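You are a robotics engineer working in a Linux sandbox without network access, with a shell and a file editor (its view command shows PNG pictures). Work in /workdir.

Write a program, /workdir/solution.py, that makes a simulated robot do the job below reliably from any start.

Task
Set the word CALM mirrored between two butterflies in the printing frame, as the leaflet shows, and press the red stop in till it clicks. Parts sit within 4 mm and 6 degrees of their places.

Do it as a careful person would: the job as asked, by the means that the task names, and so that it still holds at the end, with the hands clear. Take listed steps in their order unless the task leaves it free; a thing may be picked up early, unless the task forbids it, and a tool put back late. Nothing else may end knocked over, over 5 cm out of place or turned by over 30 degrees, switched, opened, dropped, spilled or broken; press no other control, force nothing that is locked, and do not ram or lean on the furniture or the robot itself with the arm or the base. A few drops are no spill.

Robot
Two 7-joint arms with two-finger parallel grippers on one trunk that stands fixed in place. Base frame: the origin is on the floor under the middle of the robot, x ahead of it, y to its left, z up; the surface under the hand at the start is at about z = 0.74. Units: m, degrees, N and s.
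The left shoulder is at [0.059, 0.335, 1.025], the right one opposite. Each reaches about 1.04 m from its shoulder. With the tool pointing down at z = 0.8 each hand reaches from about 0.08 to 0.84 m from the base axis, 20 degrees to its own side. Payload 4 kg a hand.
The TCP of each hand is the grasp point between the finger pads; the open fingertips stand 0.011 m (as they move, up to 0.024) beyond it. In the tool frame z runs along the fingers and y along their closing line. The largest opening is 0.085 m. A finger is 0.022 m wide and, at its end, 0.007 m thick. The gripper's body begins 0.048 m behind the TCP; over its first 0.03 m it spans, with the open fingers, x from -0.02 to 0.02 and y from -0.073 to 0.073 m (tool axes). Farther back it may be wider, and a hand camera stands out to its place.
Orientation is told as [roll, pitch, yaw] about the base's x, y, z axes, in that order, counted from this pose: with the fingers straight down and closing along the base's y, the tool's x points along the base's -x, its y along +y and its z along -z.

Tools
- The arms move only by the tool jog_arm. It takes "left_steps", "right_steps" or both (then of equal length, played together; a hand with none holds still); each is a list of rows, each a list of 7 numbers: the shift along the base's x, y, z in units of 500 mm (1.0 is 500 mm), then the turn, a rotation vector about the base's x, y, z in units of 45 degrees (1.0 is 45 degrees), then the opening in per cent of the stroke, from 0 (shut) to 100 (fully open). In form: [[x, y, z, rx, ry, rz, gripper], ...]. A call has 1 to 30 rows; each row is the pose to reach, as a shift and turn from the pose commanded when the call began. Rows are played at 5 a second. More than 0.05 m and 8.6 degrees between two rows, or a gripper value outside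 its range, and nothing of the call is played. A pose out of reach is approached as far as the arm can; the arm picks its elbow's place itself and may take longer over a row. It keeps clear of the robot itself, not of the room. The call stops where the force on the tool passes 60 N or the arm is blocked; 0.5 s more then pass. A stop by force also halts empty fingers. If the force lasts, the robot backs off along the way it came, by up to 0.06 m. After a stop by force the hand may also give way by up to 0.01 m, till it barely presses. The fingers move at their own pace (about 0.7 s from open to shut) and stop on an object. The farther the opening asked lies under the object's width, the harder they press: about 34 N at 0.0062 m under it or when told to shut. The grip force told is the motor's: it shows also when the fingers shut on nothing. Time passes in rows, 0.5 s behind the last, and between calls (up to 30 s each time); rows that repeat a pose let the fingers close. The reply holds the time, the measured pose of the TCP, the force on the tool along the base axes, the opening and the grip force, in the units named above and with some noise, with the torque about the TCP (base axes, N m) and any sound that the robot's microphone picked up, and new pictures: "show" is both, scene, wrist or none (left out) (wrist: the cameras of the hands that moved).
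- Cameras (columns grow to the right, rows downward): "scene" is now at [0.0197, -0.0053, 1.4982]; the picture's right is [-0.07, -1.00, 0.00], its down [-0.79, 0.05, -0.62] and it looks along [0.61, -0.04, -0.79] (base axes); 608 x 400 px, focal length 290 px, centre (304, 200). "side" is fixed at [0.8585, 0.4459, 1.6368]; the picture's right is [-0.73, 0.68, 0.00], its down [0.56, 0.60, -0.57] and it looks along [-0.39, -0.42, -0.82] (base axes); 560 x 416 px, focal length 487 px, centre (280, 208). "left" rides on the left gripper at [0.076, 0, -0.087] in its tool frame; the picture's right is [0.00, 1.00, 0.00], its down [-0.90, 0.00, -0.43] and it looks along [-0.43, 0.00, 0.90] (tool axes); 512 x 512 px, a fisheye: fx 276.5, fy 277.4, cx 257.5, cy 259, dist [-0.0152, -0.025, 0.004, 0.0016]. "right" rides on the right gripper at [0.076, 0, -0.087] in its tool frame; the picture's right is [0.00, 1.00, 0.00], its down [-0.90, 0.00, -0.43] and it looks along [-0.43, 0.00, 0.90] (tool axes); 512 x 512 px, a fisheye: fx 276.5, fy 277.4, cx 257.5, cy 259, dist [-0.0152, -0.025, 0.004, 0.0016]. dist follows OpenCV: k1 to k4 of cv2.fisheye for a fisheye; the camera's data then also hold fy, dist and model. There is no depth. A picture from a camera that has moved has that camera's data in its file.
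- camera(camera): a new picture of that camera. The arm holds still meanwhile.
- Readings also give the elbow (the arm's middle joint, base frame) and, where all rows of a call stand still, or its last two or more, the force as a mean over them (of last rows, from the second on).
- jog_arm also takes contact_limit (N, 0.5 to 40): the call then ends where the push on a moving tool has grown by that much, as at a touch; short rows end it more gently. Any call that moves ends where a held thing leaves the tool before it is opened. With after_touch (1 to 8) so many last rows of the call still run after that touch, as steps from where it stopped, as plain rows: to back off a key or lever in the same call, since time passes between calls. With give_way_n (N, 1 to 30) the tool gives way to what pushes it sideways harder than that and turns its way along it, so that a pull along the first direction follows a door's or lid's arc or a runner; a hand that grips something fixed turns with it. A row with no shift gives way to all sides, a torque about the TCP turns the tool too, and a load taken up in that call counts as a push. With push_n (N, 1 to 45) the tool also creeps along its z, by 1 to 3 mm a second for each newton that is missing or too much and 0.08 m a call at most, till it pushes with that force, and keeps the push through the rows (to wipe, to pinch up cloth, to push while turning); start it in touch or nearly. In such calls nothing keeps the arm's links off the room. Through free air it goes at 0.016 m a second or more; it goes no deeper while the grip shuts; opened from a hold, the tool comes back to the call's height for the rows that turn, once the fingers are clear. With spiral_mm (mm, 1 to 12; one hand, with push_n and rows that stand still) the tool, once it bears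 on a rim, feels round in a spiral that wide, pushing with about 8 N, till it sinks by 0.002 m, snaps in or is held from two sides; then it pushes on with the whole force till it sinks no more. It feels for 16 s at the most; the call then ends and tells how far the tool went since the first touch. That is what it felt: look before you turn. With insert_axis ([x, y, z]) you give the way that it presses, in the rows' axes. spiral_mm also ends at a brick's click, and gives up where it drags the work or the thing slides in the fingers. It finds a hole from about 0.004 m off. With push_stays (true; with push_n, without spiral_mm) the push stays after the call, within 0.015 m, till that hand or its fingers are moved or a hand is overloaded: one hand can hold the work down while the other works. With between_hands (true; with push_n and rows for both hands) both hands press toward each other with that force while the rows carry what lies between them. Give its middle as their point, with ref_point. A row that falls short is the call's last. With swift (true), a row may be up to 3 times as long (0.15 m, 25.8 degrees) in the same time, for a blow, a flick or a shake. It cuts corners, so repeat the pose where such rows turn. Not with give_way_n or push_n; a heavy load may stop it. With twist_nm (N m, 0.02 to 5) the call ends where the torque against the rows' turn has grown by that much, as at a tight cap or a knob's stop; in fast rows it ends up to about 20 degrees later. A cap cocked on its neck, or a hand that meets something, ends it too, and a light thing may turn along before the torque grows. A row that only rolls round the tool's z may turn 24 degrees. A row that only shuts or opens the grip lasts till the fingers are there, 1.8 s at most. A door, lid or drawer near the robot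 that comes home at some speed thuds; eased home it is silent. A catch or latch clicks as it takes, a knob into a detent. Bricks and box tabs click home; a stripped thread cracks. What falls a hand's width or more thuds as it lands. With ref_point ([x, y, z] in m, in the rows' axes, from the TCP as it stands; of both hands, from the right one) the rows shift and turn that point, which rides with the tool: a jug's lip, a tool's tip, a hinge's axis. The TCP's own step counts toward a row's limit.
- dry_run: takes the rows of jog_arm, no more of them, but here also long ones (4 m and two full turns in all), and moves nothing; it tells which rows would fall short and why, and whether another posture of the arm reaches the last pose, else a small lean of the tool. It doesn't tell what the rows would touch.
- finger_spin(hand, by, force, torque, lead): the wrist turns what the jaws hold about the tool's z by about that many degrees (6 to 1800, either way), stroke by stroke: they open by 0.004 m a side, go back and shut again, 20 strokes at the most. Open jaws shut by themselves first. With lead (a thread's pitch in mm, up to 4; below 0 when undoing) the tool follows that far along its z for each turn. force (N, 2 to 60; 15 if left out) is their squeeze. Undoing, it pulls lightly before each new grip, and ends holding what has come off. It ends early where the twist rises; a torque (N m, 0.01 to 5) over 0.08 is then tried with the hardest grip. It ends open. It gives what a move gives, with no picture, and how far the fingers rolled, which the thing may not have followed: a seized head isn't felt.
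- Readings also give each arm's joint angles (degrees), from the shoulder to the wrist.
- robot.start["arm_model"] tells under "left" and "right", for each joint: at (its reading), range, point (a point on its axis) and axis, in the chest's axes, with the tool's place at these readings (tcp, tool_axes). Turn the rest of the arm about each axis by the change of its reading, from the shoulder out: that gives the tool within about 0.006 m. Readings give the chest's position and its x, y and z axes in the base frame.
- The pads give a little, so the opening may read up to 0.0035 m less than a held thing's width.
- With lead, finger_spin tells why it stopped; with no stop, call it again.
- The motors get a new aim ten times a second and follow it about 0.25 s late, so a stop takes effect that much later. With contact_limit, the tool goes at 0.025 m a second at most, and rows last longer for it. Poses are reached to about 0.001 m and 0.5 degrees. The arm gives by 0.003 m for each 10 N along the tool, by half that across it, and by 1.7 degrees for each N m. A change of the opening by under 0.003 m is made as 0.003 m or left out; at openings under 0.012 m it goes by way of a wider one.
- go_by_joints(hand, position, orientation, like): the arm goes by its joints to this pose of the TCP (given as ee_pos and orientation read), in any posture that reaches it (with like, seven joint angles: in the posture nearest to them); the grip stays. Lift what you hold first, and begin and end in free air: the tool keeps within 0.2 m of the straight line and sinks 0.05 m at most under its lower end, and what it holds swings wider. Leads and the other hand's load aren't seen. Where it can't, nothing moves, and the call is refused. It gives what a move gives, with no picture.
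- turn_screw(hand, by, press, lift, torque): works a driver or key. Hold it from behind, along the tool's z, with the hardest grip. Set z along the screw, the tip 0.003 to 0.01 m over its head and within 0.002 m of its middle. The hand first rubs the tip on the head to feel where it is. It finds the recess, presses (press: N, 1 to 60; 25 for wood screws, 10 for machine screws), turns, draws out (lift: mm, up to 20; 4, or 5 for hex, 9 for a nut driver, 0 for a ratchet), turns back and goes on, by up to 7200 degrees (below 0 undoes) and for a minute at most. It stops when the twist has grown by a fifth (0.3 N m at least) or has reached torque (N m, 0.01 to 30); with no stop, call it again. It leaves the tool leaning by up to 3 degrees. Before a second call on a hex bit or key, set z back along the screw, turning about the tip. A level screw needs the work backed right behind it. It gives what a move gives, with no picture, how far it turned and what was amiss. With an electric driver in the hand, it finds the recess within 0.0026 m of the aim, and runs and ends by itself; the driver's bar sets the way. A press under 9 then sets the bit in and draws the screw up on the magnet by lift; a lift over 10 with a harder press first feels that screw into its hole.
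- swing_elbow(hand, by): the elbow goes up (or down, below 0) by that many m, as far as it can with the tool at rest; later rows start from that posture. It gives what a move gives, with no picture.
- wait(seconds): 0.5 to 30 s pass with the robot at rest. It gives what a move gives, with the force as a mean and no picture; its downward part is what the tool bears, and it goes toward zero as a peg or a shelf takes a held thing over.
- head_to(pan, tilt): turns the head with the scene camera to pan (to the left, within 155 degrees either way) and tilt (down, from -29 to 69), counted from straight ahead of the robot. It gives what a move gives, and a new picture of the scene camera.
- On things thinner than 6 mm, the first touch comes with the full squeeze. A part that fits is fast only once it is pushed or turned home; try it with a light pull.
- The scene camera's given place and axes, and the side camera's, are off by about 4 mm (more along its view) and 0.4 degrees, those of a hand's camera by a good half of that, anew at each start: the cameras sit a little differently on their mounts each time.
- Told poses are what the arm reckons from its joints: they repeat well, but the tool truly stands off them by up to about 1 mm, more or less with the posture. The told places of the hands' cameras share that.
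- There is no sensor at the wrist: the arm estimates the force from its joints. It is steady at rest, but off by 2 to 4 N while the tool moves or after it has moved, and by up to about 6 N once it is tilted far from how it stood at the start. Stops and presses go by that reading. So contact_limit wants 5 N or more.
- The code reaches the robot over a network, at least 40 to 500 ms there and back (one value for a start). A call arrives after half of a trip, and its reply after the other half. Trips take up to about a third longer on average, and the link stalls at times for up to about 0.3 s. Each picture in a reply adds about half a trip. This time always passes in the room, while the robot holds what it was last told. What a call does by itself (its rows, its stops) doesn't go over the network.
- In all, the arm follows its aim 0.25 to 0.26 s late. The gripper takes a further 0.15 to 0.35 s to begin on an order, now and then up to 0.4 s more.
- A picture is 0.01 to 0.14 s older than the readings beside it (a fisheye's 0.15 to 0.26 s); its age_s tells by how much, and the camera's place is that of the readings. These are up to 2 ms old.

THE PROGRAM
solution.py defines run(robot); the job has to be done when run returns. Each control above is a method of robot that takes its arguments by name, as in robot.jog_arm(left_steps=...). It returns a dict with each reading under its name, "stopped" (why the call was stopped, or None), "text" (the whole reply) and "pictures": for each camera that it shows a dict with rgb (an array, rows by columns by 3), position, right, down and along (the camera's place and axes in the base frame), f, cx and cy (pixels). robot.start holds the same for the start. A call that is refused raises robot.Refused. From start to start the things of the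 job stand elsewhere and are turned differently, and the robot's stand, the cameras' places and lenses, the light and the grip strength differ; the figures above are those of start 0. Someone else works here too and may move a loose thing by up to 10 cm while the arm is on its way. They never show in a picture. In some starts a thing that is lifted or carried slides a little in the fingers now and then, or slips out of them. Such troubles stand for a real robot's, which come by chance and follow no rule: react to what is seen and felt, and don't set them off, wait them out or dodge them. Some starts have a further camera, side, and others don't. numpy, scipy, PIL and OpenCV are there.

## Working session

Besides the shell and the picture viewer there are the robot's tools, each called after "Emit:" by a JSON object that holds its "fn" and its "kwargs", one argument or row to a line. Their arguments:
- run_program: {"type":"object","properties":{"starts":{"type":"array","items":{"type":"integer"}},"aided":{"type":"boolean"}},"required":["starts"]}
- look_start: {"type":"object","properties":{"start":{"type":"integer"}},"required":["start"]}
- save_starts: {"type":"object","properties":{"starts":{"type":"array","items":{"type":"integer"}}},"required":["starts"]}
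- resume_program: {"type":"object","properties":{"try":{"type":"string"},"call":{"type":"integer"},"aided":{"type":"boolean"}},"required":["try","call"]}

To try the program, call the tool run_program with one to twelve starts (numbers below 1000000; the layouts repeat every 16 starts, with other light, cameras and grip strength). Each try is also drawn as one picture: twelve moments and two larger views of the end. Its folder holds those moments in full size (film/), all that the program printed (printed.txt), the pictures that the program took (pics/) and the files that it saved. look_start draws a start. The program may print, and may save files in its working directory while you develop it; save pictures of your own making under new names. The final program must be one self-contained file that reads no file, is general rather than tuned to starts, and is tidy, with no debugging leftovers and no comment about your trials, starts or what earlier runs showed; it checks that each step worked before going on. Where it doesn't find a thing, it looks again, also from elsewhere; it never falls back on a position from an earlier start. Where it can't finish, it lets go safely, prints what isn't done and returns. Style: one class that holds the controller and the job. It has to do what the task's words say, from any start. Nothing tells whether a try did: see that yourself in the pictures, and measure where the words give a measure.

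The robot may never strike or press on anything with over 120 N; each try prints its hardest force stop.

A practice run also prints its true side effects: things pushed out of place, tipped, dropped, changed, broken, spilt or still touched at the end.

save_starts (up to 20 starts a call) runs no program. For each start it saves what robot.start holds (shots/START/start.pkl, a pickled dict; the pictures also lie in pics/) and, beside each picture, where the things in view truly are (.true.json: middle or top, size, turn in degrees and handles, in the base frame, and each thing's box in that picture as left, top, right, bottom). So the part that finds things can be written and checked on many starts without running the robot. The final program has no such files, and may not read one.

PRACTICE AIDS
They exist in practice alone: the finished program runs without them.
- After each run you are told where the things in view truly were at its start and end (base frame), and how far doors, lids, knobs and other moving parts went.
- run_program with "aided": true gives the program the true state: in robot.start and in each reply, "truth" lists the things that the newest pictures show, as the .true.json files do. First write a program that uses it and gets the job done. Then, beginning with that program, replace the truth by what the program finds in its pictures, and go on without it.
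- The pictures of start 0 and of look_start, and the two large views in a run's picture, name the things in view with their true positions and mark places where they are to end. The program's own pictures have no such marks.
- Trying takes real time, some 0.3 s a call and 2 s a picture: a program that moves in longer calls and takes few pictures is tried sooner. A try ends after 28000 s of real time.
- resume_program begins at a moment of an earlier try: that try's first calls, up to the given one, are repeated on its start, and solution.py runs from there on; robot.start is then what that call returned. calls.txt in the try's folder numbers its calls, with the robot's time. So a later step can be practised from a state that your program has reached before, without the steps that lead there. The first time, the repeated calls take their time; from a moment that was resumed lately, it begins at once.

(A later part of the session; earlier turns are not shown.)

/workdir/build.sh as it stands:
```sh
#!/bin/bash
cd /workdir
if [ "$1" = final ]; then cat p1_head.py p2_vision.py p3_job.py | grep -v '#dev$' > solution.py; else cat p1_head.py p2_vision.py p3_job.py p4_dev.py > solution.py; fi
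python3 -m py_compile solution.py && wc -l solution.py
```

```bash
cd /workdir && ./build.sh final && python3 lint.py && diff final_039.py solution.py; grep -n "open(\|pickle\|note(\|#dev" solution.py
```

```text
1544 solution.py
unused __init__
   nodoc unit   nodoc turn_vector   nodoc inverse   nodoc carry   nodoc heading   nodoc grid   nodoc relief   nodoc project   nodoc correlation   nodoc straight_path   nodoc shifted   nodoc tilt   nodoc lies_flat   nodoc grip_width   nodoc box_of   nodoc run   nodoc __init__   nodoc measured   nodoc tool   nodoc gap   nodoc nudge   nodoc park_joints   nodoc set_fingers   nodoc park   nodoc nearer_hand   nodoc on_frame   nodoc nearest_part   nodoc run   nodoc fit   nodoc shown   nodoc worth_a_look   nodoc rank   nodoc fit   nodoc off_seat   nodoc go
long []
[]
97a98,101
> # How many seconds of vain tries one part is worth.
> PATIENCE = 1500
> # How high over the ground the level plane lies on which parts are sought.
> SEARCH_HEIGHT = 0.012
456c460
<     """The ways in which a part can lie: axes, and the height of its middle over the ground."""
---
>     """The ways in which a part can lie: its axes, and its middle as counted from the level of the search."""
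465c469
<     return np.array(axes), np.array(heights)
---
>     return np.array(axes), np.outer(np.array(heights) - SEARCH_HEIGHT, Z)
482c486,511
< def search_parts(views, spot, ground, kinds, covers=(), span=12, keep=3):
---
> def match_poses(view, centre, kinds, cell, span):
>     """For each kind: how well its edges meet the view's in each resting pose at each level shift, and how many it shows."""
>     radius = 24
>     size, shifts, steps = 2 * radius + 1, 2 * span + 1, np.arange(-radius - span, radius + span + 1) * cell
>     maps, eye = edge_maps(*flatten(view, centre[0] + steps, centre[1] + steps, centre[2])), view.pose[:3, 3] - centre
>     stack, matches = np.lib.stride_tricks.sliding_window_view(maps, (shifts, shifts), (1, 2)).reshape(-1, shifts ** 2), {}
>     for kind in kinds:
>         axes, origins = resting_poses(kind)
>         edges = part_edges(kind, np.einsum("hji,hj->hi", axes, eye - origins), 4 * MM)
>         points, along, outward = (a @ axes.transpose(0, 2, 1) for a in (edges.points, edges.along, edges.outward))
>         ray = points + origins[:, None] - eye
>         index = np.clip(np.round((eye - ray * eye[2] / ray[..., 2:])[..., :2] / cell) + radius, 0, size - 1).astype(int)
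>         normal = np.cross(along, ray)
>         normal = unit(normal[..., :2] * np.sign((normal * outward).sum(-1, keepdims=True)))[edges.seen]
>         coloured = edges.colour.any(-1)[edges.seen]
>         doubled = np.c_[normal[:, 0] ** 2 - normal[:, 1] ** 2, 2 * normal[:, 0] * normal[:, 1]]
>         layer = np.where(coloured, 2 if kind in GLYPHS else 4, 0)[:, None] + (0, 1)
>         columns = layer * size ** 2 + (index[edges.seen] @ (size, 1))[:, None]
>         template = sparse.csr_matrix((np.where(coloured[:, None], normal, doubled).astype(np.float32).ravel(), columns.ravel(),
>                                       np.r_[0, 2 * np.cumsum(edges.seen.sum(1))]), (len(axes), len(stack)))
>         total = ndimage.maximum_filter((template @ stack).reshape(-1, shifts, shifts), (1, 2, 2))
>         matches[kind] = total.reshape(len(axes), -1), edges.seen.sum(1, keepdims=True)
>     return matches
> 
> 
> def search_parts(views, spot, ground, kinds, covers, cell=1.5 * MM, span=12):
484,486c513
<     cell, radius = 1.5 * MM, 24
<     centre, size, shifts = np.r_[spot[:2], ground + 0.012], 2 * radius + 1, 2 * span + 1
<     steps = np.arange(-radius - span, radius + span + 1) * cell
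---
>     centre = np.r_[spot[:2], ground + SEARCH_HEIGHT]
488,492c515
<     stacks = []
<     for view in views:
<         maps = edge_maps(*flatten(view, centre[0] + steps, centre[1] + steps, centre[2]))
<         stacks.append(np.lib.stride_tricks.sliding_window_view(maps, (shifts, shifts), (1, 2)).reshape(-1, shifts ** 2))
<     found = []
---
>     matches, found = [match_poses(view, centre, kinds, cell, span) for view in views], []
494,513c517,518
<         axes, heights = resting_poses(kind)
<         origins = np.c_[np.zeros((len(axes), 2)), heights - 0.012]
<         total = weight = 0
<         for view, stack in zip(views, stacks):
<             eye = view.pose[:3, 3] - centre
<             edges = part_edges(kind, np.einsum("hji,hj->hi", axes, eye - origins), 4 * MM)
<             points, along, outward = (a @ axes.transpose(0, 2, 1) for a in (edges.points, edges.along, edges.outward))
<             ray = points + origins[:, None] - eye
<             index = np.clip(np.round((eye - ray * eye[2] / ray[..., 2:])[..., :2] / cell) + radius, 0, size - 1).astype(int)
<             normal = np.cross(along, ray)
<             normal = unit(normal[..., :2] * np.sign((normal * outward).sum(-1, keepdims=True)))[edges.seen]
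<             coloured = edges.colour.any(-1)[edges.seen]
<             doubled = np.c_[normal[:, 0] ** 2 - normal[:, 1] ** 2, 2 * normal[:, 0] * normal[:, 1]]
<             layer = np.where(coloured, 2 if kind in GLYPHS else 4, 0)[:, None] + (0, 1)
<             columns = layer * size ** 2 + (index[edges.seen] @ (size, 1))[:, None]
<             template = sparse.csr_matrix((np.where(coloured[:, None], normal, doubled).astype(np.float32).ravel(), columns.ravel(),
<                                           np.r_[0, 2 * np.cumsum(edges.seen.sum(1))]), (len(axes), len(stack)))
<             total = total + ndimage.maximum_filter((template @ stack).reshape(-1, shifts, shifts), (1, 2, 2))
<             weight = weight + edges.seen.sum(1)
<         total = total.reshape(len(axes), -1) / (weight[:, None] + 25 * len(views))
---
>         axes, origins = resting_poses(kind)
>         total = sum(match[kind][0] for match in matches) / sum(match[kind][1] + 25 for match in matches)
515c520
<         for _ in range(keep):
---
>         for _ in range(3):
517c522
<             shift = (np.array(divmod(total[best].argmax(), shifts)) - span - 0.5) * cell
---
>             shift = (np.array(divmod(total[best].argmax(), 2 * span + 1)) - span - 0.5) * cell
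587,588c592,593
<     starts = [rigid(origin=shift * MM) for shift in np.vstack([np.zeros(3), 3 * CAMERA_AXES.T, -3 * CAMERA_AXES.T])]
<     fits = [fit_pose(views, "fingers", start, (12, 8, 5, 3, 2, 1.5), (6, 6, 6, 0.05, 0.05, 0.2)) for start in starts]
---
>     starts = [rigid(origin=CAMERA_AXES @ shift * MM) for shift in grid(range(-8, 9, 4), range(-8, 9, 4), (-6, 0, 6))]
>     fits = [fit_pose(views, "fingers", start, (8, 5, 3, 2, 1.5, 1.5), (6, 6, 6, 0.05, 0.05, 0.2)) for start in starts]
970a976,980
>     def missing(self):
>         """The kind of part that is to be set next, if none of that kind is known."""
>         wanted = LINE[len(self.line)]
>         return None if any(part.kind == wanted for part in self.parts) else wanted
> 
974c984
<         A block on its face shows only its size; if that is about right, it is the one that is being set.
---
>         A block whose face is hidden shows only its size; if that is about right, it is the one that is missing.
976,977c986,987
<         wanted = LINE[len(self.line)]
<         for fit in sorted(found, key=lambda fit: -fit.score - 0.05 * (fit.kind == wanted and tilt(fit.pose) > 150)):
---
>         likely = None if any(fit.read for fit in found) else self.missing()
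>         for fit in sorted(found, key=lambda fit: -fit.score - 0.07 * (fit.kind == likely)):
985,986c995,996
<     def update_parts(self, views, centre, radius, least=0.2):
<         """Brings the list of loose parts up to date as far as the views show them round a centre."""
---
>     def update_parts(self, views, centre, half, least=0.2):
>         """Brings the list of loose parts up to date as far as the views show them in a square round a centre."""
988c998
<             near, corners = np.linalg.norm((point - centre)[:2]) < radius, point + 0.012 * grid((-1, 1), (-1, 1), [0])
---
>             near, corners = np.abs(point - centre)[:2].max() < half, point + 0.012 * grid((-1, 1), (-1, 1), [0])
1002c1012
<         steps = np.arange(-radius - 0.04, radius + 0.04, 0.002)
---
>         steps = np.arange(-half - 0.04, half + 0.04, 0.002)
1004,1006c1014,1021
<         for spot in find_spots(views, TABLE, centre[0] + steps, centre[1] + steps, masks + covers, least)[:20]:
<             if shown(spot) and all(np.linalg.norm((spot - part.pose[:3, 3])[:2]) > 0.022 for part in self.parts):
<                 self.add_part(search_parts(shown(spot), spot, self.ground(spot), WIDTH, covers))
---
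>         for _ in range(2):
>             for spot in find_spots(views, TABLE, centre[0] + steps, centre[1] + steps, masks + covers, least)[:20]:
>                 if shown(spot) and all(np.linalg.norm((spot - part.pose[:3, 3])[:2]) > 0.022 for part in self.parts):
>                     self.add_part(search_parts(shown(spot), spot, self.ground(spot), WIDTH, covers))
>             if not self.missing():
>                 break
>             # A part that has fallen against another one stands out only when that one is masked.
>             covers += map(box_of, self.parts)
1044c1059
<         self.update_parts(views, np.array([0.6, self.frame[1, 3] + SIDE[hand] * 0.27, 0]), 0.36, least)
---
>         self.update_parts(views, np.array([0.58, self.frame[1, 3] + SIDE[hand] * 0.27, 0]), 0.34, least)
1279c1294,1295
<         if best.score > 0.45:
---
>         seen = max(sunk.score, swung.score) > 0.45
>         if seen:
1283c1299
<         return best.score > 0.45
---
>         return seen
1440a1457,1471
>     def get_ready(self):
>         """Parks both hands, finds the frame and looks over the table, anew from other places if that goes wrong."""
>         for stations in SURVEYS:
>             try:
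>                 for hand in SIDE:
>                     self.use(hand)
>                     self.park()
>                 self.find_scene()
>                 for hand in reversed(SIDE):
>                     self.survey(hand, stations)
>                 return
>             except (RuntimeError, self.robot.Refused) as trouble:
>                 print(f"Trying again: {trouble}.")
>         raise RuntimeError("the table couldn't be looked over")
> 
1472c1503
<         count, troubles = len(self.line), 0
---
>         count, troubles, deadline = len(self.line), 0, self.reading["time"] + PATIENCE
1481c1512
<                 if troubles > 14:
---
>                 if troubles > 14 or self.reading["time"] > deadline:
1500,1505c1531
<             self.park()
<             self.use("right")
<             self.park()
<             self.find_scene()
<             for hand in ("right", "left"):
<                 self.survey(hand, SURVEYS[0])
---
>             self.get_ready()
```

Emit:
{"fn": "run_program", "kwargs": {
  "starts": [320,321,322,323,324,325,326,327,328,329,330,331],
  "aided": false
}}

```text
start 320: the program ran to its end; ended at 736 s after 429 calls; force stops 0; side effects: none; picture: runs/044_start320/film.png
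truly, at the start (base frame, m): printing frame middle [0.607, -0.094, 0.75], turned 155.0 degrees; butterfly ornament middle [0.694, 0.245, 0.757], turned -172.0 degrees; letter m block middle [0.507, 0.182, 0.758], turned 4.0 degrees; letter l block middle [0.556, -0.239, 0.758], turned -32.0 degrees; letter a block middle [0.551, 0.386, 0.757], turned 3.0 degrees; letter c block middle [0.485, -0.283, 0.758], turned -1.0 degrees; butterfly ornament middle [0.602, -0.432, 0.758], turned -114.0 degrees; end stop middle [0.531, -0.431, 0.754], turned 57.0 degrees; type board middle [0.581, 0.267, 0.743], turned -96.0 degrees; letter e block middle [0.633, 0.281, 0.758], turned -101.0 degrees; sorts board middle [0.589, -0.339, 0.743], turned -93.0 degrees; letter p block middle [0.642, -0.368, 0.758], turned -89.0 degrees; wood type leaflet middle [0.876, -0.065, 0.873], turned -87.0 degrees
truly, at the end (base frame, m): printing frame middle [0.607, -0.094, 0.75], turned 155.0 degrees; butterfly ornament middle [0.554, -0.069, 0.762], turned 155.0 degrees; letter m block middle [0.648, -0.113, 0.762], turned 155.0 degrees; letter l block middle [0.625, -0.102, 0.762], turned 155.0 degrees; letter a block middle [0.603, -0.093, 0.762], turned 155.0 degrees; letter c block middle [0.58, -0.082, 0.762], turned 155.0 degrees; butterfly ornament middle [0.677, -0.127, 0.762], turned 155.0 degrees; end stop middle [0.53, -0.058, 0.762], turned 155.0 degrees; sorts board middle [0.589, -0.339, 0.743], turned -93.0 degrees; type board middle [0.581, 0.267, 0.743], turned -96.0 degrees; letter p block middle [0.642, -0.368, 0.758], turned -89.0 degrees; letter e block middle [0.633, 0.281, 0.758], turned -101.0 degrees
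Trying again: the stop slipped out of the fingers.
Trying again: the stop doesn't click this way up.
The line is set and the stop has clicked.

start 321: the program ran to its end; ended at 734 s after 418 calls; force stops 0; side effects: none; picture: runs/044_start321/film.png
truly, at the start (base frame, m): printing frame middle [0.674, -0.058, 0.75], turned 131.0 degrees; butterfly ornament middle [0.755, 0.246, 0.752], turned 83.0 degrees; letter m block middle [0.599, 0.344, 0.752], turned 155.0 degrees; letter l block middle [0.573, -0.399, 0.758], turned 117.0 degrees; letter a block middle [0.522, 0.247, 0.758], turned 100.0 degrees; letter c block middle [0.748, -0.367, 0.756], turned 136.0 degrees; butterfly ornament middle [0.523, -0.453, 0.756], turned 79.0 degrees; end stop middle [0.652, -0.47, 0.754], turned -97.0 degrees; type board middle [0.613, 0.2, 0.743], turned -95.0 degrees; letter e block middle [0.665, 0.216, 0.758], turned -100.0 degrees; sorts board middle [0.631, -0.354, 0.743], turned -101.0 degrees
truly, at the end (base frame, m): printing frame middle [0.674, -0.059, 0.75], turned 131.0 degrees; butterfly ornament middle [0.725, -0.116, 0.762], turned 131.0 degrees; letter m block middle [0.704, -0.092, 0.762], turned 131.0 degrees; letter l block middle [0.687, -0.073, 0.762], turned 131.0 degrees; letter a block middle [0.671, -0.055, 0.762], turned 131.0 degrees; letter c block middle [0.655, -0.036, 0.762], turned 131.0 degrees; butterfly ornament middle [0.636, -0.014, 0.762], turned 131.0 degrees; end stop middle [0.617, 0.006, 0.762], turned 131.0 degrees; sorts board middle [0.631, -0.354, 0.743], turned -101.0 degrees; type board middle [0.613, 0.2, 0.743], turned -95.0 degrees; letter p block middle [0.68, -0.389, 0.758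], turned -97.0 degrees; letter e block middle [0.665, 0.216, 0.758], turned -100.0 degrees
Trying again: the C isn't where it was.
Trying again: the stop doesn't click this way up.
The line is set and the stop has clicked.

start 322: the program ran to its end; ended at 1394 s after 621 calls; force stops 0; side effects: none; picture: runs/044_start322/film.png
truly, at the start (base frame, m): printing frame middle [0.602, -0.124, 0.75], turned -10.0 degrees; butterfly ornament middle [0.602, 0.159, 0.758], turned -146.0 degrees; letter m block middle [0.635, 0.253, 0.758], turned -118.0 degrees; letter l block middle [0.478, -0.446, 0.758], turned 100.0 degrees; letter a block middle [0.495, 0.138, 0.758], turned -99.0 degrees; letter c block middle [0.501, -0.329, 0.758], turned 46.0 degrees; butterfly ornament middle [0.712, -0.365, 0.752], turned 87.0 degrees; end stop middle [0.548, -0.489, 0.754], turned -69.0 degrees; type board middle [0.574, 0.203, 0.743], turned -116.0 degrees; letter e block middle [0.628, 0.199, 0.758], turned -121.0 degrees; sorts board middle [0.569, -0.428, 0.743], turned -94.0 degrees; letter p block middle [0.622, -0.457, 0.758], turned -90.0 degrees; wood type leaflet middle [0.861, -0.169, 0.873], turned -85.0 degrees
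truly, at the end (base frame, m): printing frame middle [0.601, -0.124, 0.75], turned -10.0 degrees; butterfly ornament middle [0.525, -0.111, 0.762], turned -10.0 degrees; letter m block middle [0.557, -0.117, 0.762], turned -10.0 degrees; letter l block middle [0.583, -0.121, 0.762], turned -10.0 degrees; letter a block middle [0.606, -0.125, 0.762], turned -10.0 degrees; letter c block middle [0.631, -0.129, 0.762], turned -10.0 degrees; butterfly ornament middle [0.66, -0.134, 0.762], turned -10.0 degrees; end stop middle [0.686, -0.139, 0.762], turned -10.0 degrees; sorts board middle [0.569, -0.428, 0.743], turned -94.0 degrees; letter p block middle [0.622, -0.457, 0.758], turned -90.0 degrees; type board middle [0.574, 0.203, 0.743], turned -116.0 degrees; letter e block middle [0.628, 0.199, 0.758], turned -121.0 degrees
Trying again: the butterfly slipped out of the fingers.
Trying again: the stop didn't go into the slot.
Trying again: the stop slipped out of the fingers.
Trying again: the stop doesn't click this way up.
Trying again: the stop slipped out of the fingers.
The line is set and the stop has clicked.

start 323: the program ran to its end; ended at 433 s after 251 calls; force stops 0; side effects: none; picture: runs/044_start323/film.png
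truly, at the start (base frame, m): printing frame middle [0.657, 0.018, 0.75], turned -2.0 degrees; butterfly ornament middle [0.619, 0.201, 0.758], turned 56.0 degrees; letter m block middle [0.652, 0.359, 0.758], turned -103.0 degrees; letter l block middle [0.76, -0.27, 0.758], turned 166.0 degrees; letter a block middle [0.712, 0.166, 0.758], turned 103.0 degrees; letter c block middle [0.59, -0.379, 0.758], turned -34.0 degrees; butterfly ornament middle [0.583, -0.253, 0.758], turned 12.0 degrees; end stop middle [0.631, -0.44, 0.757], turned -89.0 degrees; type board middle [0.697, 0.25, 0.743], turned -95.0 degrees; sorts board middle [0.679, -0.358, 0.743], turned -89.0 degrees; letter e block middle [0.748, 0.265, 0.758], turned -100.0 degrees; letter p block middle [0.735, -0.382, 0.758], turned -85.0 degrees
truly, at the end (base frame, m): printing frame middle [0.657, 0.018, 0.75], turned -2.0 degrees; butterfly ornament middle [0.58, 0.02, 0.762], turned -2.0 degrees; letter m block middle [0.612, 0.019, 0.762], turned -2.0 degrees; letter l block middle [0.638, 0.019, 0.762], turned -2.0 degrees; letter a block middle [0.661, 0.018, 0.762], turned -2.0 degrees; letter c block middle [0.687, 0.018, 0.762], turned -2.0 degrees; butterfly ornament middle [0.716, 0.017, 0.762], turned -2.0 degrees; end stop middle [0.743, 0.016, 0.762], turned 178.0 degrees; sorts board middle [0.679, -0.358, 0.743], turned -89.0 degrees; type board middle [0.697, 0.25, 0.743], turned -95.0 degrees; letter p block middle [0.735, -0.382, 0.758], turned -85.0 degrees
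The line is set and the stop has clicked.

start 324: the program ran to its end; ended at 670 s after 347 calls; force stops 0; side effects: none; picture: runs/044_start324/film.png
truly, at the start (base frame, m): printing frame middle [0.636, 0.018, 0.75], turned -171.0 degrees; butterfly ornament middle [0.796, 0.196, 0.756], turned -97.0 degrees; letter m block middle [0.657, 0.4, 0.758], turned -139.0 degrees; letter l block middle [0.731, -0.371, 0.758], turned -59.0 degrees; letter a block middle [0.58, 0.318, 0.756], turned -100.0 degrees; letter c block middle [0.573, -0.221, 0.755], turned 126.0 degrees; butterfly ornament middle [0.678, -0.379, 0.758], turned 91.0 degrees; end stop middle [0.622, -0.347, 0.754], turned -121.0 degrees; sorts board middle [0.692, -0.272, 0.743], turned -92.0 degrees; letter p block middle [0.746, -0.299, 0.758], turned -88.0 degrees; type board middle [0.695, 0.296, 0.743], turned -100.0 degrees; letter e block middle [0.748, 0.307, 0.758], turned -105.0 degrees
truly, at the end (base frame, m): printing frame middle [0.637, 0.018, 0.75], turned -171.0 degrees; butterfly ornament middle [0.713, 0.03, 0.762], turned -171.0 degrees; letter m block middle [0.681, 0.025, 0.762], turned -171.0 degrees; letter l block middle [0.655, 0.021, 0.762], turned -171.0 degrees; letter a block middle [0.632, 0.017, 0.762], turned -171.0 degrees; letter c block middle [0.607, 0.014, 0.762], turned -171.0 degrees; butterfly ornament middle [0.578, 0.009, 0.762], turned -171.0 degrees; end stop middle [0.552, 0.005, 0.762], turned 9.0 degrees; type board middle [0.695, 0.296, 0.743], turned -100.0 degrees; sorts board middle [0.692, -0.272, 0.743], turned -92.0 degrees; letter p block middle [0.746, -0.299, 0.758], turned -88.0 degrees; letter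 e block middle [0.748, 0.307, 0.758], turned -105.0 degrees
Trying again: the L slipped out of the fingers.
Trying again: the stop isn't where it was.
The line is set and the stop has clicked.

start 325: the program ran to its end; ended at 1032 s after 484 calls; force stops 0; side effects: none; picture: runs/044_start325/film.png
truly, at the start (base frame, m): printing frame middle [0.705, -0.173, 0.75], turned 27.0 degrees; butterfly ornament middle [0.605, 0.123, 0.758], turned -84.0 degrees; letter m block middle [0.699, 0.18, 0.758], turned 156.0 degrees; letter l block middle [0.767, -0.526, 0.758], turned 139.0 degrees; letter a block middle [0.593, 0.202, 0.758], turned -130.0 degrees; letter c block middle [0.675, -0.481, 0.758], turned 8.0 degrees; butterfly ornament middle [0.627, -0.437, 0.758], turned -166.0 degrees; end stop middle [0.653, -0.58, 0.754], turned -55.0 degrees; type board middle [0.667, 0.111, 0.743], turned -97.0 degrees; letter e block middle [0.72, 0.125, 0.758], turned -102.0 degrees; sorts board middle [0.687, -0.458, 0.743], turned -71.0 degrees
truly, at the end (base frame, m): printing frame middle [0.705, -0.173, 0.75], turned 27.0 degrees; butterfly ornament middle [0.757, -0.147, 0.762], turned 27.0 degrees; letter m block middle [0.665, -0.193, 0.762], turned 27.0 degrees; letter l block middle [0.688, -0.182, 0.762], turned 27.0 degrees; letter a block middle [0.709, -0.171, 0.762], turned 27.0 degrees; letter c block middle [0.731, -0.16, 0.762], turned 27.0 degrees; butterfly ornament middle [0.636, -0.208, 0.762], turned 27.0 degrees; end stop middle [0.781, -0.135, 0.762], turned -153.0 degrees; sorts board middle [0.687, -0.458, 0.743], turned -71.0 degrees
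Trying again: the L slipped out of the fingers.
Trying again: the stop slipped out of the fingers.
Trying again: the stop slipped out of the fingers.
The line is set and the stop has clicked.

start 326: the program ran to its end; ended at 775 s after 356 calls; force stops 0; side effects: none; picture: runs/044_start326/film.png
truly, at the start (base frame, m): printing frame middle [0.608, -0.191, 0.75], turned 133.0 degrees; butterfly ornament middle [0.705, 0.021, 0.758], turned 139.0 degrees; letter m block middle [0.591, 0.151, 0.758], turned -110.0 degrees; letter l block middle [0.557, -0.352, 0.756], turned -12.0 degrees; letter a block middle [0.534, 0.23, 0.758], turned 179.0 degrees; letter c block middle [0.575, -0.453, 0.758], turned -7.0 degrees; butterfly ornament middle [0.683, -0.552, 0.758], turned 139.0 degrees; end stop middle [0.608, -0.563, 0.754], turned -164.0 degrees; type board middle [0.628, 0.117, 0.743], turned -92.0 degrees; letter e block middle [0.679, 0.135, 0.758], turned -97.0 degrees; sorts board middle [0.642, -0.47, 0.743], turned -90.0 degrees; letter p block middle [0.697, -0.495, 0.758], turned -86.0 degrees; wood type leaflet middle [0.903, -0.078, 0.873], turned -94.0 degrees
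truly, at the end (base frame, m): printing frame middle [0.608, -0.191, 0.75], turned 133.0 degrees; butterfly ornament middle [0.568, -0.149, 0.762], turned 133.0 degrees; letter m block middle [0.639, -0.224, 0.762], turned 133.0 degrees; letter l block middle [0.621, -0.206, 0.762], turned 133.0 degrees; letter a block middle [0.605, -0.188, 0.762], turned 133.0 degrees; letter c block middle [0.588, -0.17, 0.762], turned 133.0 degrees; butterfly ornament middle [0.662, -0.247, 0.762], turned 133.0 degrees; end stop middle [0.549, -0.129, 0.762], turned 134.0 degrees; sorts board middle [0.642, -0.47, 0.743], turned -90.0 degrees; letter p block middle [0.697, -0.495, 0.758], turned -86.0 degrees; type board middle [0.628, 0.117, 0.743], turned -92.0 degrees; letter e block middle [0.679, 0.135, 0.758], turned -97.0 degrees
The line is set and the stop has clicked.

start 327: the program ran to its end; ended at 736 s after 424 calls; force stops 0; side effects: none; picture: runs/044_start327/film.png
truly, at the start (base frame, m): printing frame middle [0.601, -0.011, 0.75], turned -72.0 degrees; butterfly ornament middle [0.601, 0.379, 0.758], turned 32.0 degrees; letter m block middle [0.657, 0.208, 0.758], turned -108.0 degrees; letter l block middle [0.543, -0.337, 0.758], turned -60.0 degrees; letter a block middle [0.473, 0.2, 0.754], turned 6.0 degrees; letter c block middle [0.64, -0.224, 0.758], turned 111.0 degrees; butterfly ornament middle [0.504, -0.414, 0.756], turned 116.0 degrees; end stop middle [0.605, -0.44, 0.754], turned -92.0 degrees; type board middle [0.591, 0.281, 0.743], turned -86.0 degrees; letter e block middle [0.639, 0.305, 0.758], turned -91.0 degrees; wood type leaflet middle [0.847, 0.051, 0.873], turned -85.0 degrees; sorts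 board middle [0.617, -0.335, 0.743], turned -86.0 degrees; letter p block middle [0.674, -0.356, 0.758], turned -82.0 degrees
truly, at the end (base frame, m): printing frame middle [0.601, -0.011, 0.75], turned -72.0 degrees; butterfly ornament middle [0.577, 0.063, 0.762], turned -72.0 degrees; letter m block middle [0.587, 0.032, 0.762], turned -72.0 degrees; letter l block middle [0.595, 0.008, 0.762], turned -72.0 degrees; letter a block middle [0.602, -0.015, 0.762], turned -72.0 degrees; letter c block middle [0.61, -0.039, 0.762], turned -72.0 degrees; butterfly ornament middle [0.62, -0.066, 0.762], turned -72.0 degrees; end stop middle [0.628, -0.092, 0.762], turned 108.0 degrees; type board middle [0.591, 0.281, 0.743], turned -86.0 degrees; sorts board middle [0.617, -0.335, 0.743], turned -86.0 degrees; letter e block middle [0.639, 0.305, 0.758], turned -91.0 degrees; letter p block middle [0.674, -0.356, 0.758], turned -82.0 degrees
Trying again: the stop slipped out of the fingers.
Trying again: the stop doesn't click this way up.
The line is set and the stop has clicked.

start 328: the program ran to its end; ended at 943 s after 532 calls; force stops 0; side effects: none; picture: runs/044_start328/film.png
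truly, at the start (base frame, m): printing frame middle [0.655, -0.08, 0.75], turned -136.0 degrees; butterfly ornament middle [0.679, 0.166, 0.758], turned -156.0 degrees; letter m block middle [0.574, 0.39, 0.757], turned 45.0 degrees; letter l block middle [0.523, -0.379, 0.755], turned 34.0 degrees; letter a block middle [0.638, 0.395, 0.755], turned 99.0 degrees; letter c block middle [0.544, -0.308, 0.758], turned 107.0 degrees; butterfly ornament middle [0.717, -0.312, 0.758], turned 170.0 degrees; end stop middle [0.633, -0.41, 0.754], turned 22.0 degrees; type board middle [0.629, 0.272, 0.743], turned -94.0 degrees; letter e block middle [0.68, 0.288, 0.758], turned -99.0 degrees; sorts board middle [0.644, -0.331, 0.743], turned -91.0 degrees
truly, at the end (base frame, m): printing frame middle [0.655, -0.079, 0.75], turned -136.0 degrees; butterfly ornament middle [0.71, -0.025, 0.762], turned -136.0 degrees; letter m block middle [0.688, -0.048, 0.762], turned -136.0 degrees; letter l block middle [0.669, -0.066, 0.762], turned -136.0 degrees; letter a block middle [0.652, -0.082, 0.762], turned -136.0 degrees; letter c block middle [0.633, -0.099, 0.762], turned -136.0 degrees; butterfly ornament middle [0.613, -0.12, 0.762], turned -136.0 degrees; end stop middle [0.593, -0.139, 0.762], turned 44.0 degrees; type board middle [0.629, 0.272, 0.743], turned -94.0 degrees; sorts board middle [0.644, -0.331, 0.743], turned -91.0 degrees; letter e block middle [0.68, 0.288, 0.758], turned -99.0 degrees; letter p block middle [0.699, -0.356, 0.758], turned -88.0 degrees
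Trying again: the stop doesn't click this way up.
The line is set and the stop has clicked.

start 329: the program ran to its end; ended at 469 s after 269 calls; force stops 0; side effects: none; picture: runs/044_start329/film.png
truly, at the start (base frame, m): printing frame middle [0.645, 0.011, 0.75], turned 116.0 degrees; butterfly ornament middle [0.562, 0.22, 0.758], turned 108.0 degrees; letter m block middle [0.758, 0.166, 0.752], turned 25.0 degrees; letter l block middle [0.546, -0.358, 0.758], turned -87.0 degrees; letter a block middle [0.657, 0.389, 0.758], turned -135.0 degrees; letter c block middle [0.677, -0.274, 0.758], turned 11.0 degrees; butterfly ornament middle [0.616, -0.296, 0.758], turned 57.0 degrees; end stop middle [0.589, -0.406, 0.757], turned -79.0 degrees; type board middle [0.636, 0.292, 0.743], turned -90.0 degrees; letter e block middle [0.686, 0.312, 0.758], turned -95.0 degrees; sorts board middle [0.623, -0.318, 0.743], turned -79.0 degrees; letter p block middle [0.681, -0.331, 0.758], turned -75.0 degrees; wood type leaflet middle [0.905, 0.104, 0.873], turned -91.0 degrees
truly, at the end (base frame, m): printing frame middle [0.646, 0.01, 0.75], turned 116.0 degrees; butterfly ornament middle [0.62, 0.063, 0.762], turned 116.0 degrees; letter m block middle [0.665, -0.03, 0.762], turned 116.0 degrees; letter l block middle [0.654, -0.007, 0.762], turned 116.0 degrees; letter a block middle [0.643, 0.014, 0.762], turned 116.0 degrees; letter c block middle [0.633, 0.037, 0.762], turned 116.0 degrees; butterfly ornament middle [0.679, -0.06, 0.762], turned 116.0 degrees; end stop middle [0.608, 0.087, 0.762], turned -64.0 degrees; sorts board middle [0.623, -0.318, 0.743], turned -79.0 degrees; type board middle [0.636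, 0.292, 0.743], turned -90.0 degrees; letter p block middle [0.681, -0.331, 0.758], turned -75.0 degrees; letter e block middle [0.686, 0.312, 0.758], turned -95.0 degrees
The line is set and the stop has clicked.

start 330: the program ran to its end; ended at 767 s after 409 calls; force stops 0; side effects: none; picture: runs/044_start330/film.png
truly, at the start (base frame, m): printing frame middle [0.585, -0.087, 0.75], turned 56.0 degrees; butterfly ornament middle [0.685, 0.246, 0.758], turned -90.0 degrees; letter m block middle [0.558, 0.208, 0.758], turned 87.0 degrees; letter l block middle [0.617, -0.47, 0.758], turned -43.0 degrees; letter a block middle [0.468, 0.295, 0.756], turned -170.0 degrees; letter c block middle [0.625, -0.282, 0.758], turned 173.0 degrees; butterfly ornament middle [0.568, -0.271, 0.758], turned -60.0 degrees; end stop middle [0.486, -0.466, 0.754], turned -97.0 degrees; sorts board middle [0.573, -0.368, 0.743], turned -96.0 degrees; letter p block middle [0.626, -0.399, 0.758], turned -92.0 degrees; type board middle [0.587, 0.239, 0.743], turned -88.0 degrees; letter e block middle [0.636, 0.261, 0.758], turned -93.0 degrees; wood type leaflet middle [0.841, -0.046, 0.873], turned -83.0 degrees
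truly, at the end (base frame, m): printing frame middle [0.585, -0.086, 0.75], turned 56.0 degrees; butterfly ornament middle [0.618, -0.038, 0.762], turned 56.0 degrees; letter m block middle [0.56, -0.123, 0.762], turned 56.0 degrees; letter l block middle [0.574, -0.102, 0.762], turned 56.0 degrees; letter a block middle [0.588, -0.083, 0.762], turned 56.0 degrees; letter c block middle [0.602, -0.062, 0.762], turned 56.0 degrees; butterfly ornament middle [0.542, -0.15, 0.762], turned 56.0 degrees; end stop middle [0.633, -0.015, 0.762], turned 56.0 degrees; sorts board middle [0.573, -0.368, 0.743], turned -96.0 degrees; letter p block middle [0.626, -0.399, 0.758], turned -92.0 degrees; type board middle [0.587, 0.239, 0.743], turned -88.0 degrees; letter e block middle [0.637, 0.261, 0.758], turned -93.0 degrees
Trying again: the stop doesn't click this way up.
The line is set and the stop has clicked.

start 331: the program ran to its end; ended at 660 s after 318 calls; force stops 0; side effects: none; picture: runs/044_start331/film.png
truly, at the start (base frame, m): printing frame middle [0.604, 0.007, 0.75], turned 68.0 degrees; butterfly ornament middle [0.63, 0.266, 0.758], turned -88.0 degrees; letter m block middle [0.699, 0.191, 0.756], turned -25.0 degrees; letter l block middle [0.669, -0.407, 0.756], turned -141.0 degrees; letter a block middle [0.496, 0.23, 0.758], turned -159.0 degrees; letter c block middle [0.559, -0.368, 0.758], turned 7.0 degrees; butterfly ornament middle [0.587, -0.265, 0.758], turned -47.0 degrees; end stop middle [0.512, -0.406, 0.754], turned -136.0 degrees; sorts board middle [0.561, -0.36, 0.743], turned -119.0 degrees; letter p block middle [0.597, -0.408, 0.758], turned -115.0 degrees; type board middle [0.573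, 0.285, 0.743], turned -86.0 degrees; letter e block middle [0.621, 0.308, 0.758], turned -91.0 degrees; wood type leaflet middle [0.866, -0.005, 0.873], turned -84.0 degrees
truly, at the end (base frame, m): printing frame middle [0.604, 0.007, 0.75], turned 68.0 degrees; butterfly ornament middle [0.626, 0.061, 0.762], turned 68.0 degrees; letter m block middle [0.587, -0.035, 0.762], turned 68.0 degrees; letter l block middle [0.597, -0.011, 0.762], turned 68.0 degrees; letter a block middle [0.606, 0.011, 0.762], turned 68.0 degrees; letter c block middle [0.615, 0.034, 0.762], turned 68.0 degrees; butterfly ornament middle [0.575, -0.065, 0.762], turned 68.0 degrees; end stop middle [0.636, 0.086, 0.762], turned -112.0 degrees; sorts board middle [0.561, -0.36, 0.743], turned -119.0 degrees; letter p block middle [0.597, -0.408, 0.758], turned -115.0 degrees; type board middle [0.573, 0.285, 0.743], turned -86.0 degrees; letter e block middle [0.621, 0.308, 0.758], turned -91.0 degrees
Trying again: the A slipped out of the fingers.
Trying again: the A slipped out of the fingers.
The line is set and the stop has clicked.
```

```bash
cd /workdir; ls; ls runs | tail -15; wc -l solution.py; md5sum solution.py; ls runs/044_start322
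```

```text
__pycache__
an_held.py
bak039
base.py
build.sh
camlib.py
dump.py
dv.py
e1.py
e2.py
e3.py
e4.py
e5.py
ed.py
final_039.py
fitframe.py
inj1.py
inj2.py
inj3.py
lg.sh
lint.py
mont.py
mounts.pkl
o1.txt
o2.txt
o3.txt
o4.txt
p1_head.py
p1b.py
p2_old.py
p2_vision.py
p3_bak24.py
p3_bak28.py
p3_bak30.py
p3_bak32.py
p3_bak34.py
p3_job.py
p3_old.py
p4_dev.py
p5_drop.py
pics
runs
shots
solution.py
start0
t1.py
t10.py
t11.py
t12.py
t13.py
t14.py
t15.py
t16.py
t2.py
t20.py
t3.py
t30.py
t31.py
t32.py
t33.py
t34.py
t35.py
t36.py
t37.py
t38.py
t39.py
t4.py
t40.py
t41.py
t42.py
t43.py
t44.py
t45.py
t46.py
t47.py
t48.py
t49.py
t5.py
t50.py
t51.py
t52.py
t53.py
t54.py
t55.py
t56.py
t57.py
t6.py
t7.py
t8.py
t9.py
v
vis0.py
x14.pkl
043_start305
043_start306
043_start308
044_start320
044_start321
044_start322
044_start323
044_start324
044_start325
044_start326
044_start327
044_start328
044_start329
044_start330
044_start331
1544 solution.py
41b4023ca65eb1033be95ddec5c29818  solution.py
calls.txt
film
film.png
pics
printed.txt
solution.py
```

View /workdir/runs/044_start322/film.png

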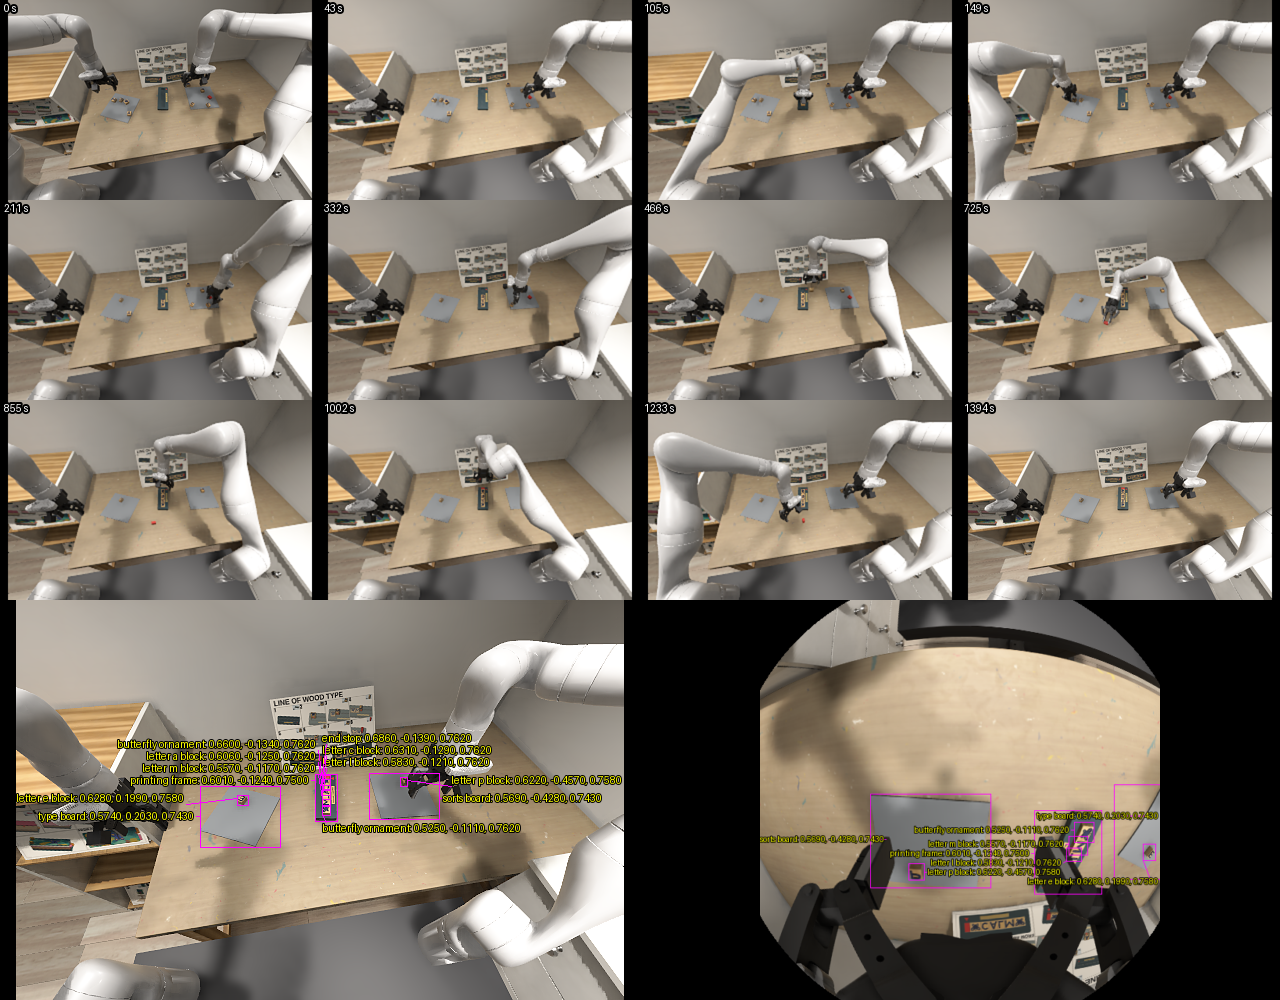

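```bash
cd /workdir; cmp solution.py runs/044_start322/solution.py && echo same; cat runs/044_start322/printed.txt | tail -30; free -g
```

```text
same
Trying again: the butterfly slipped out of the fingers.
Trying again: the stop didn't go into the slot.
Trying again: the stop slipped out of the fingers.
Trying again: the stop doesn't click this way up.
Trying again: the stop slipped out of the fingers.
The line is set and the stop has clicked.
               total        used        free      shared  buff/cache   available
Mem:               3           0           3           0           0           3
Swap:              0           0           0
```

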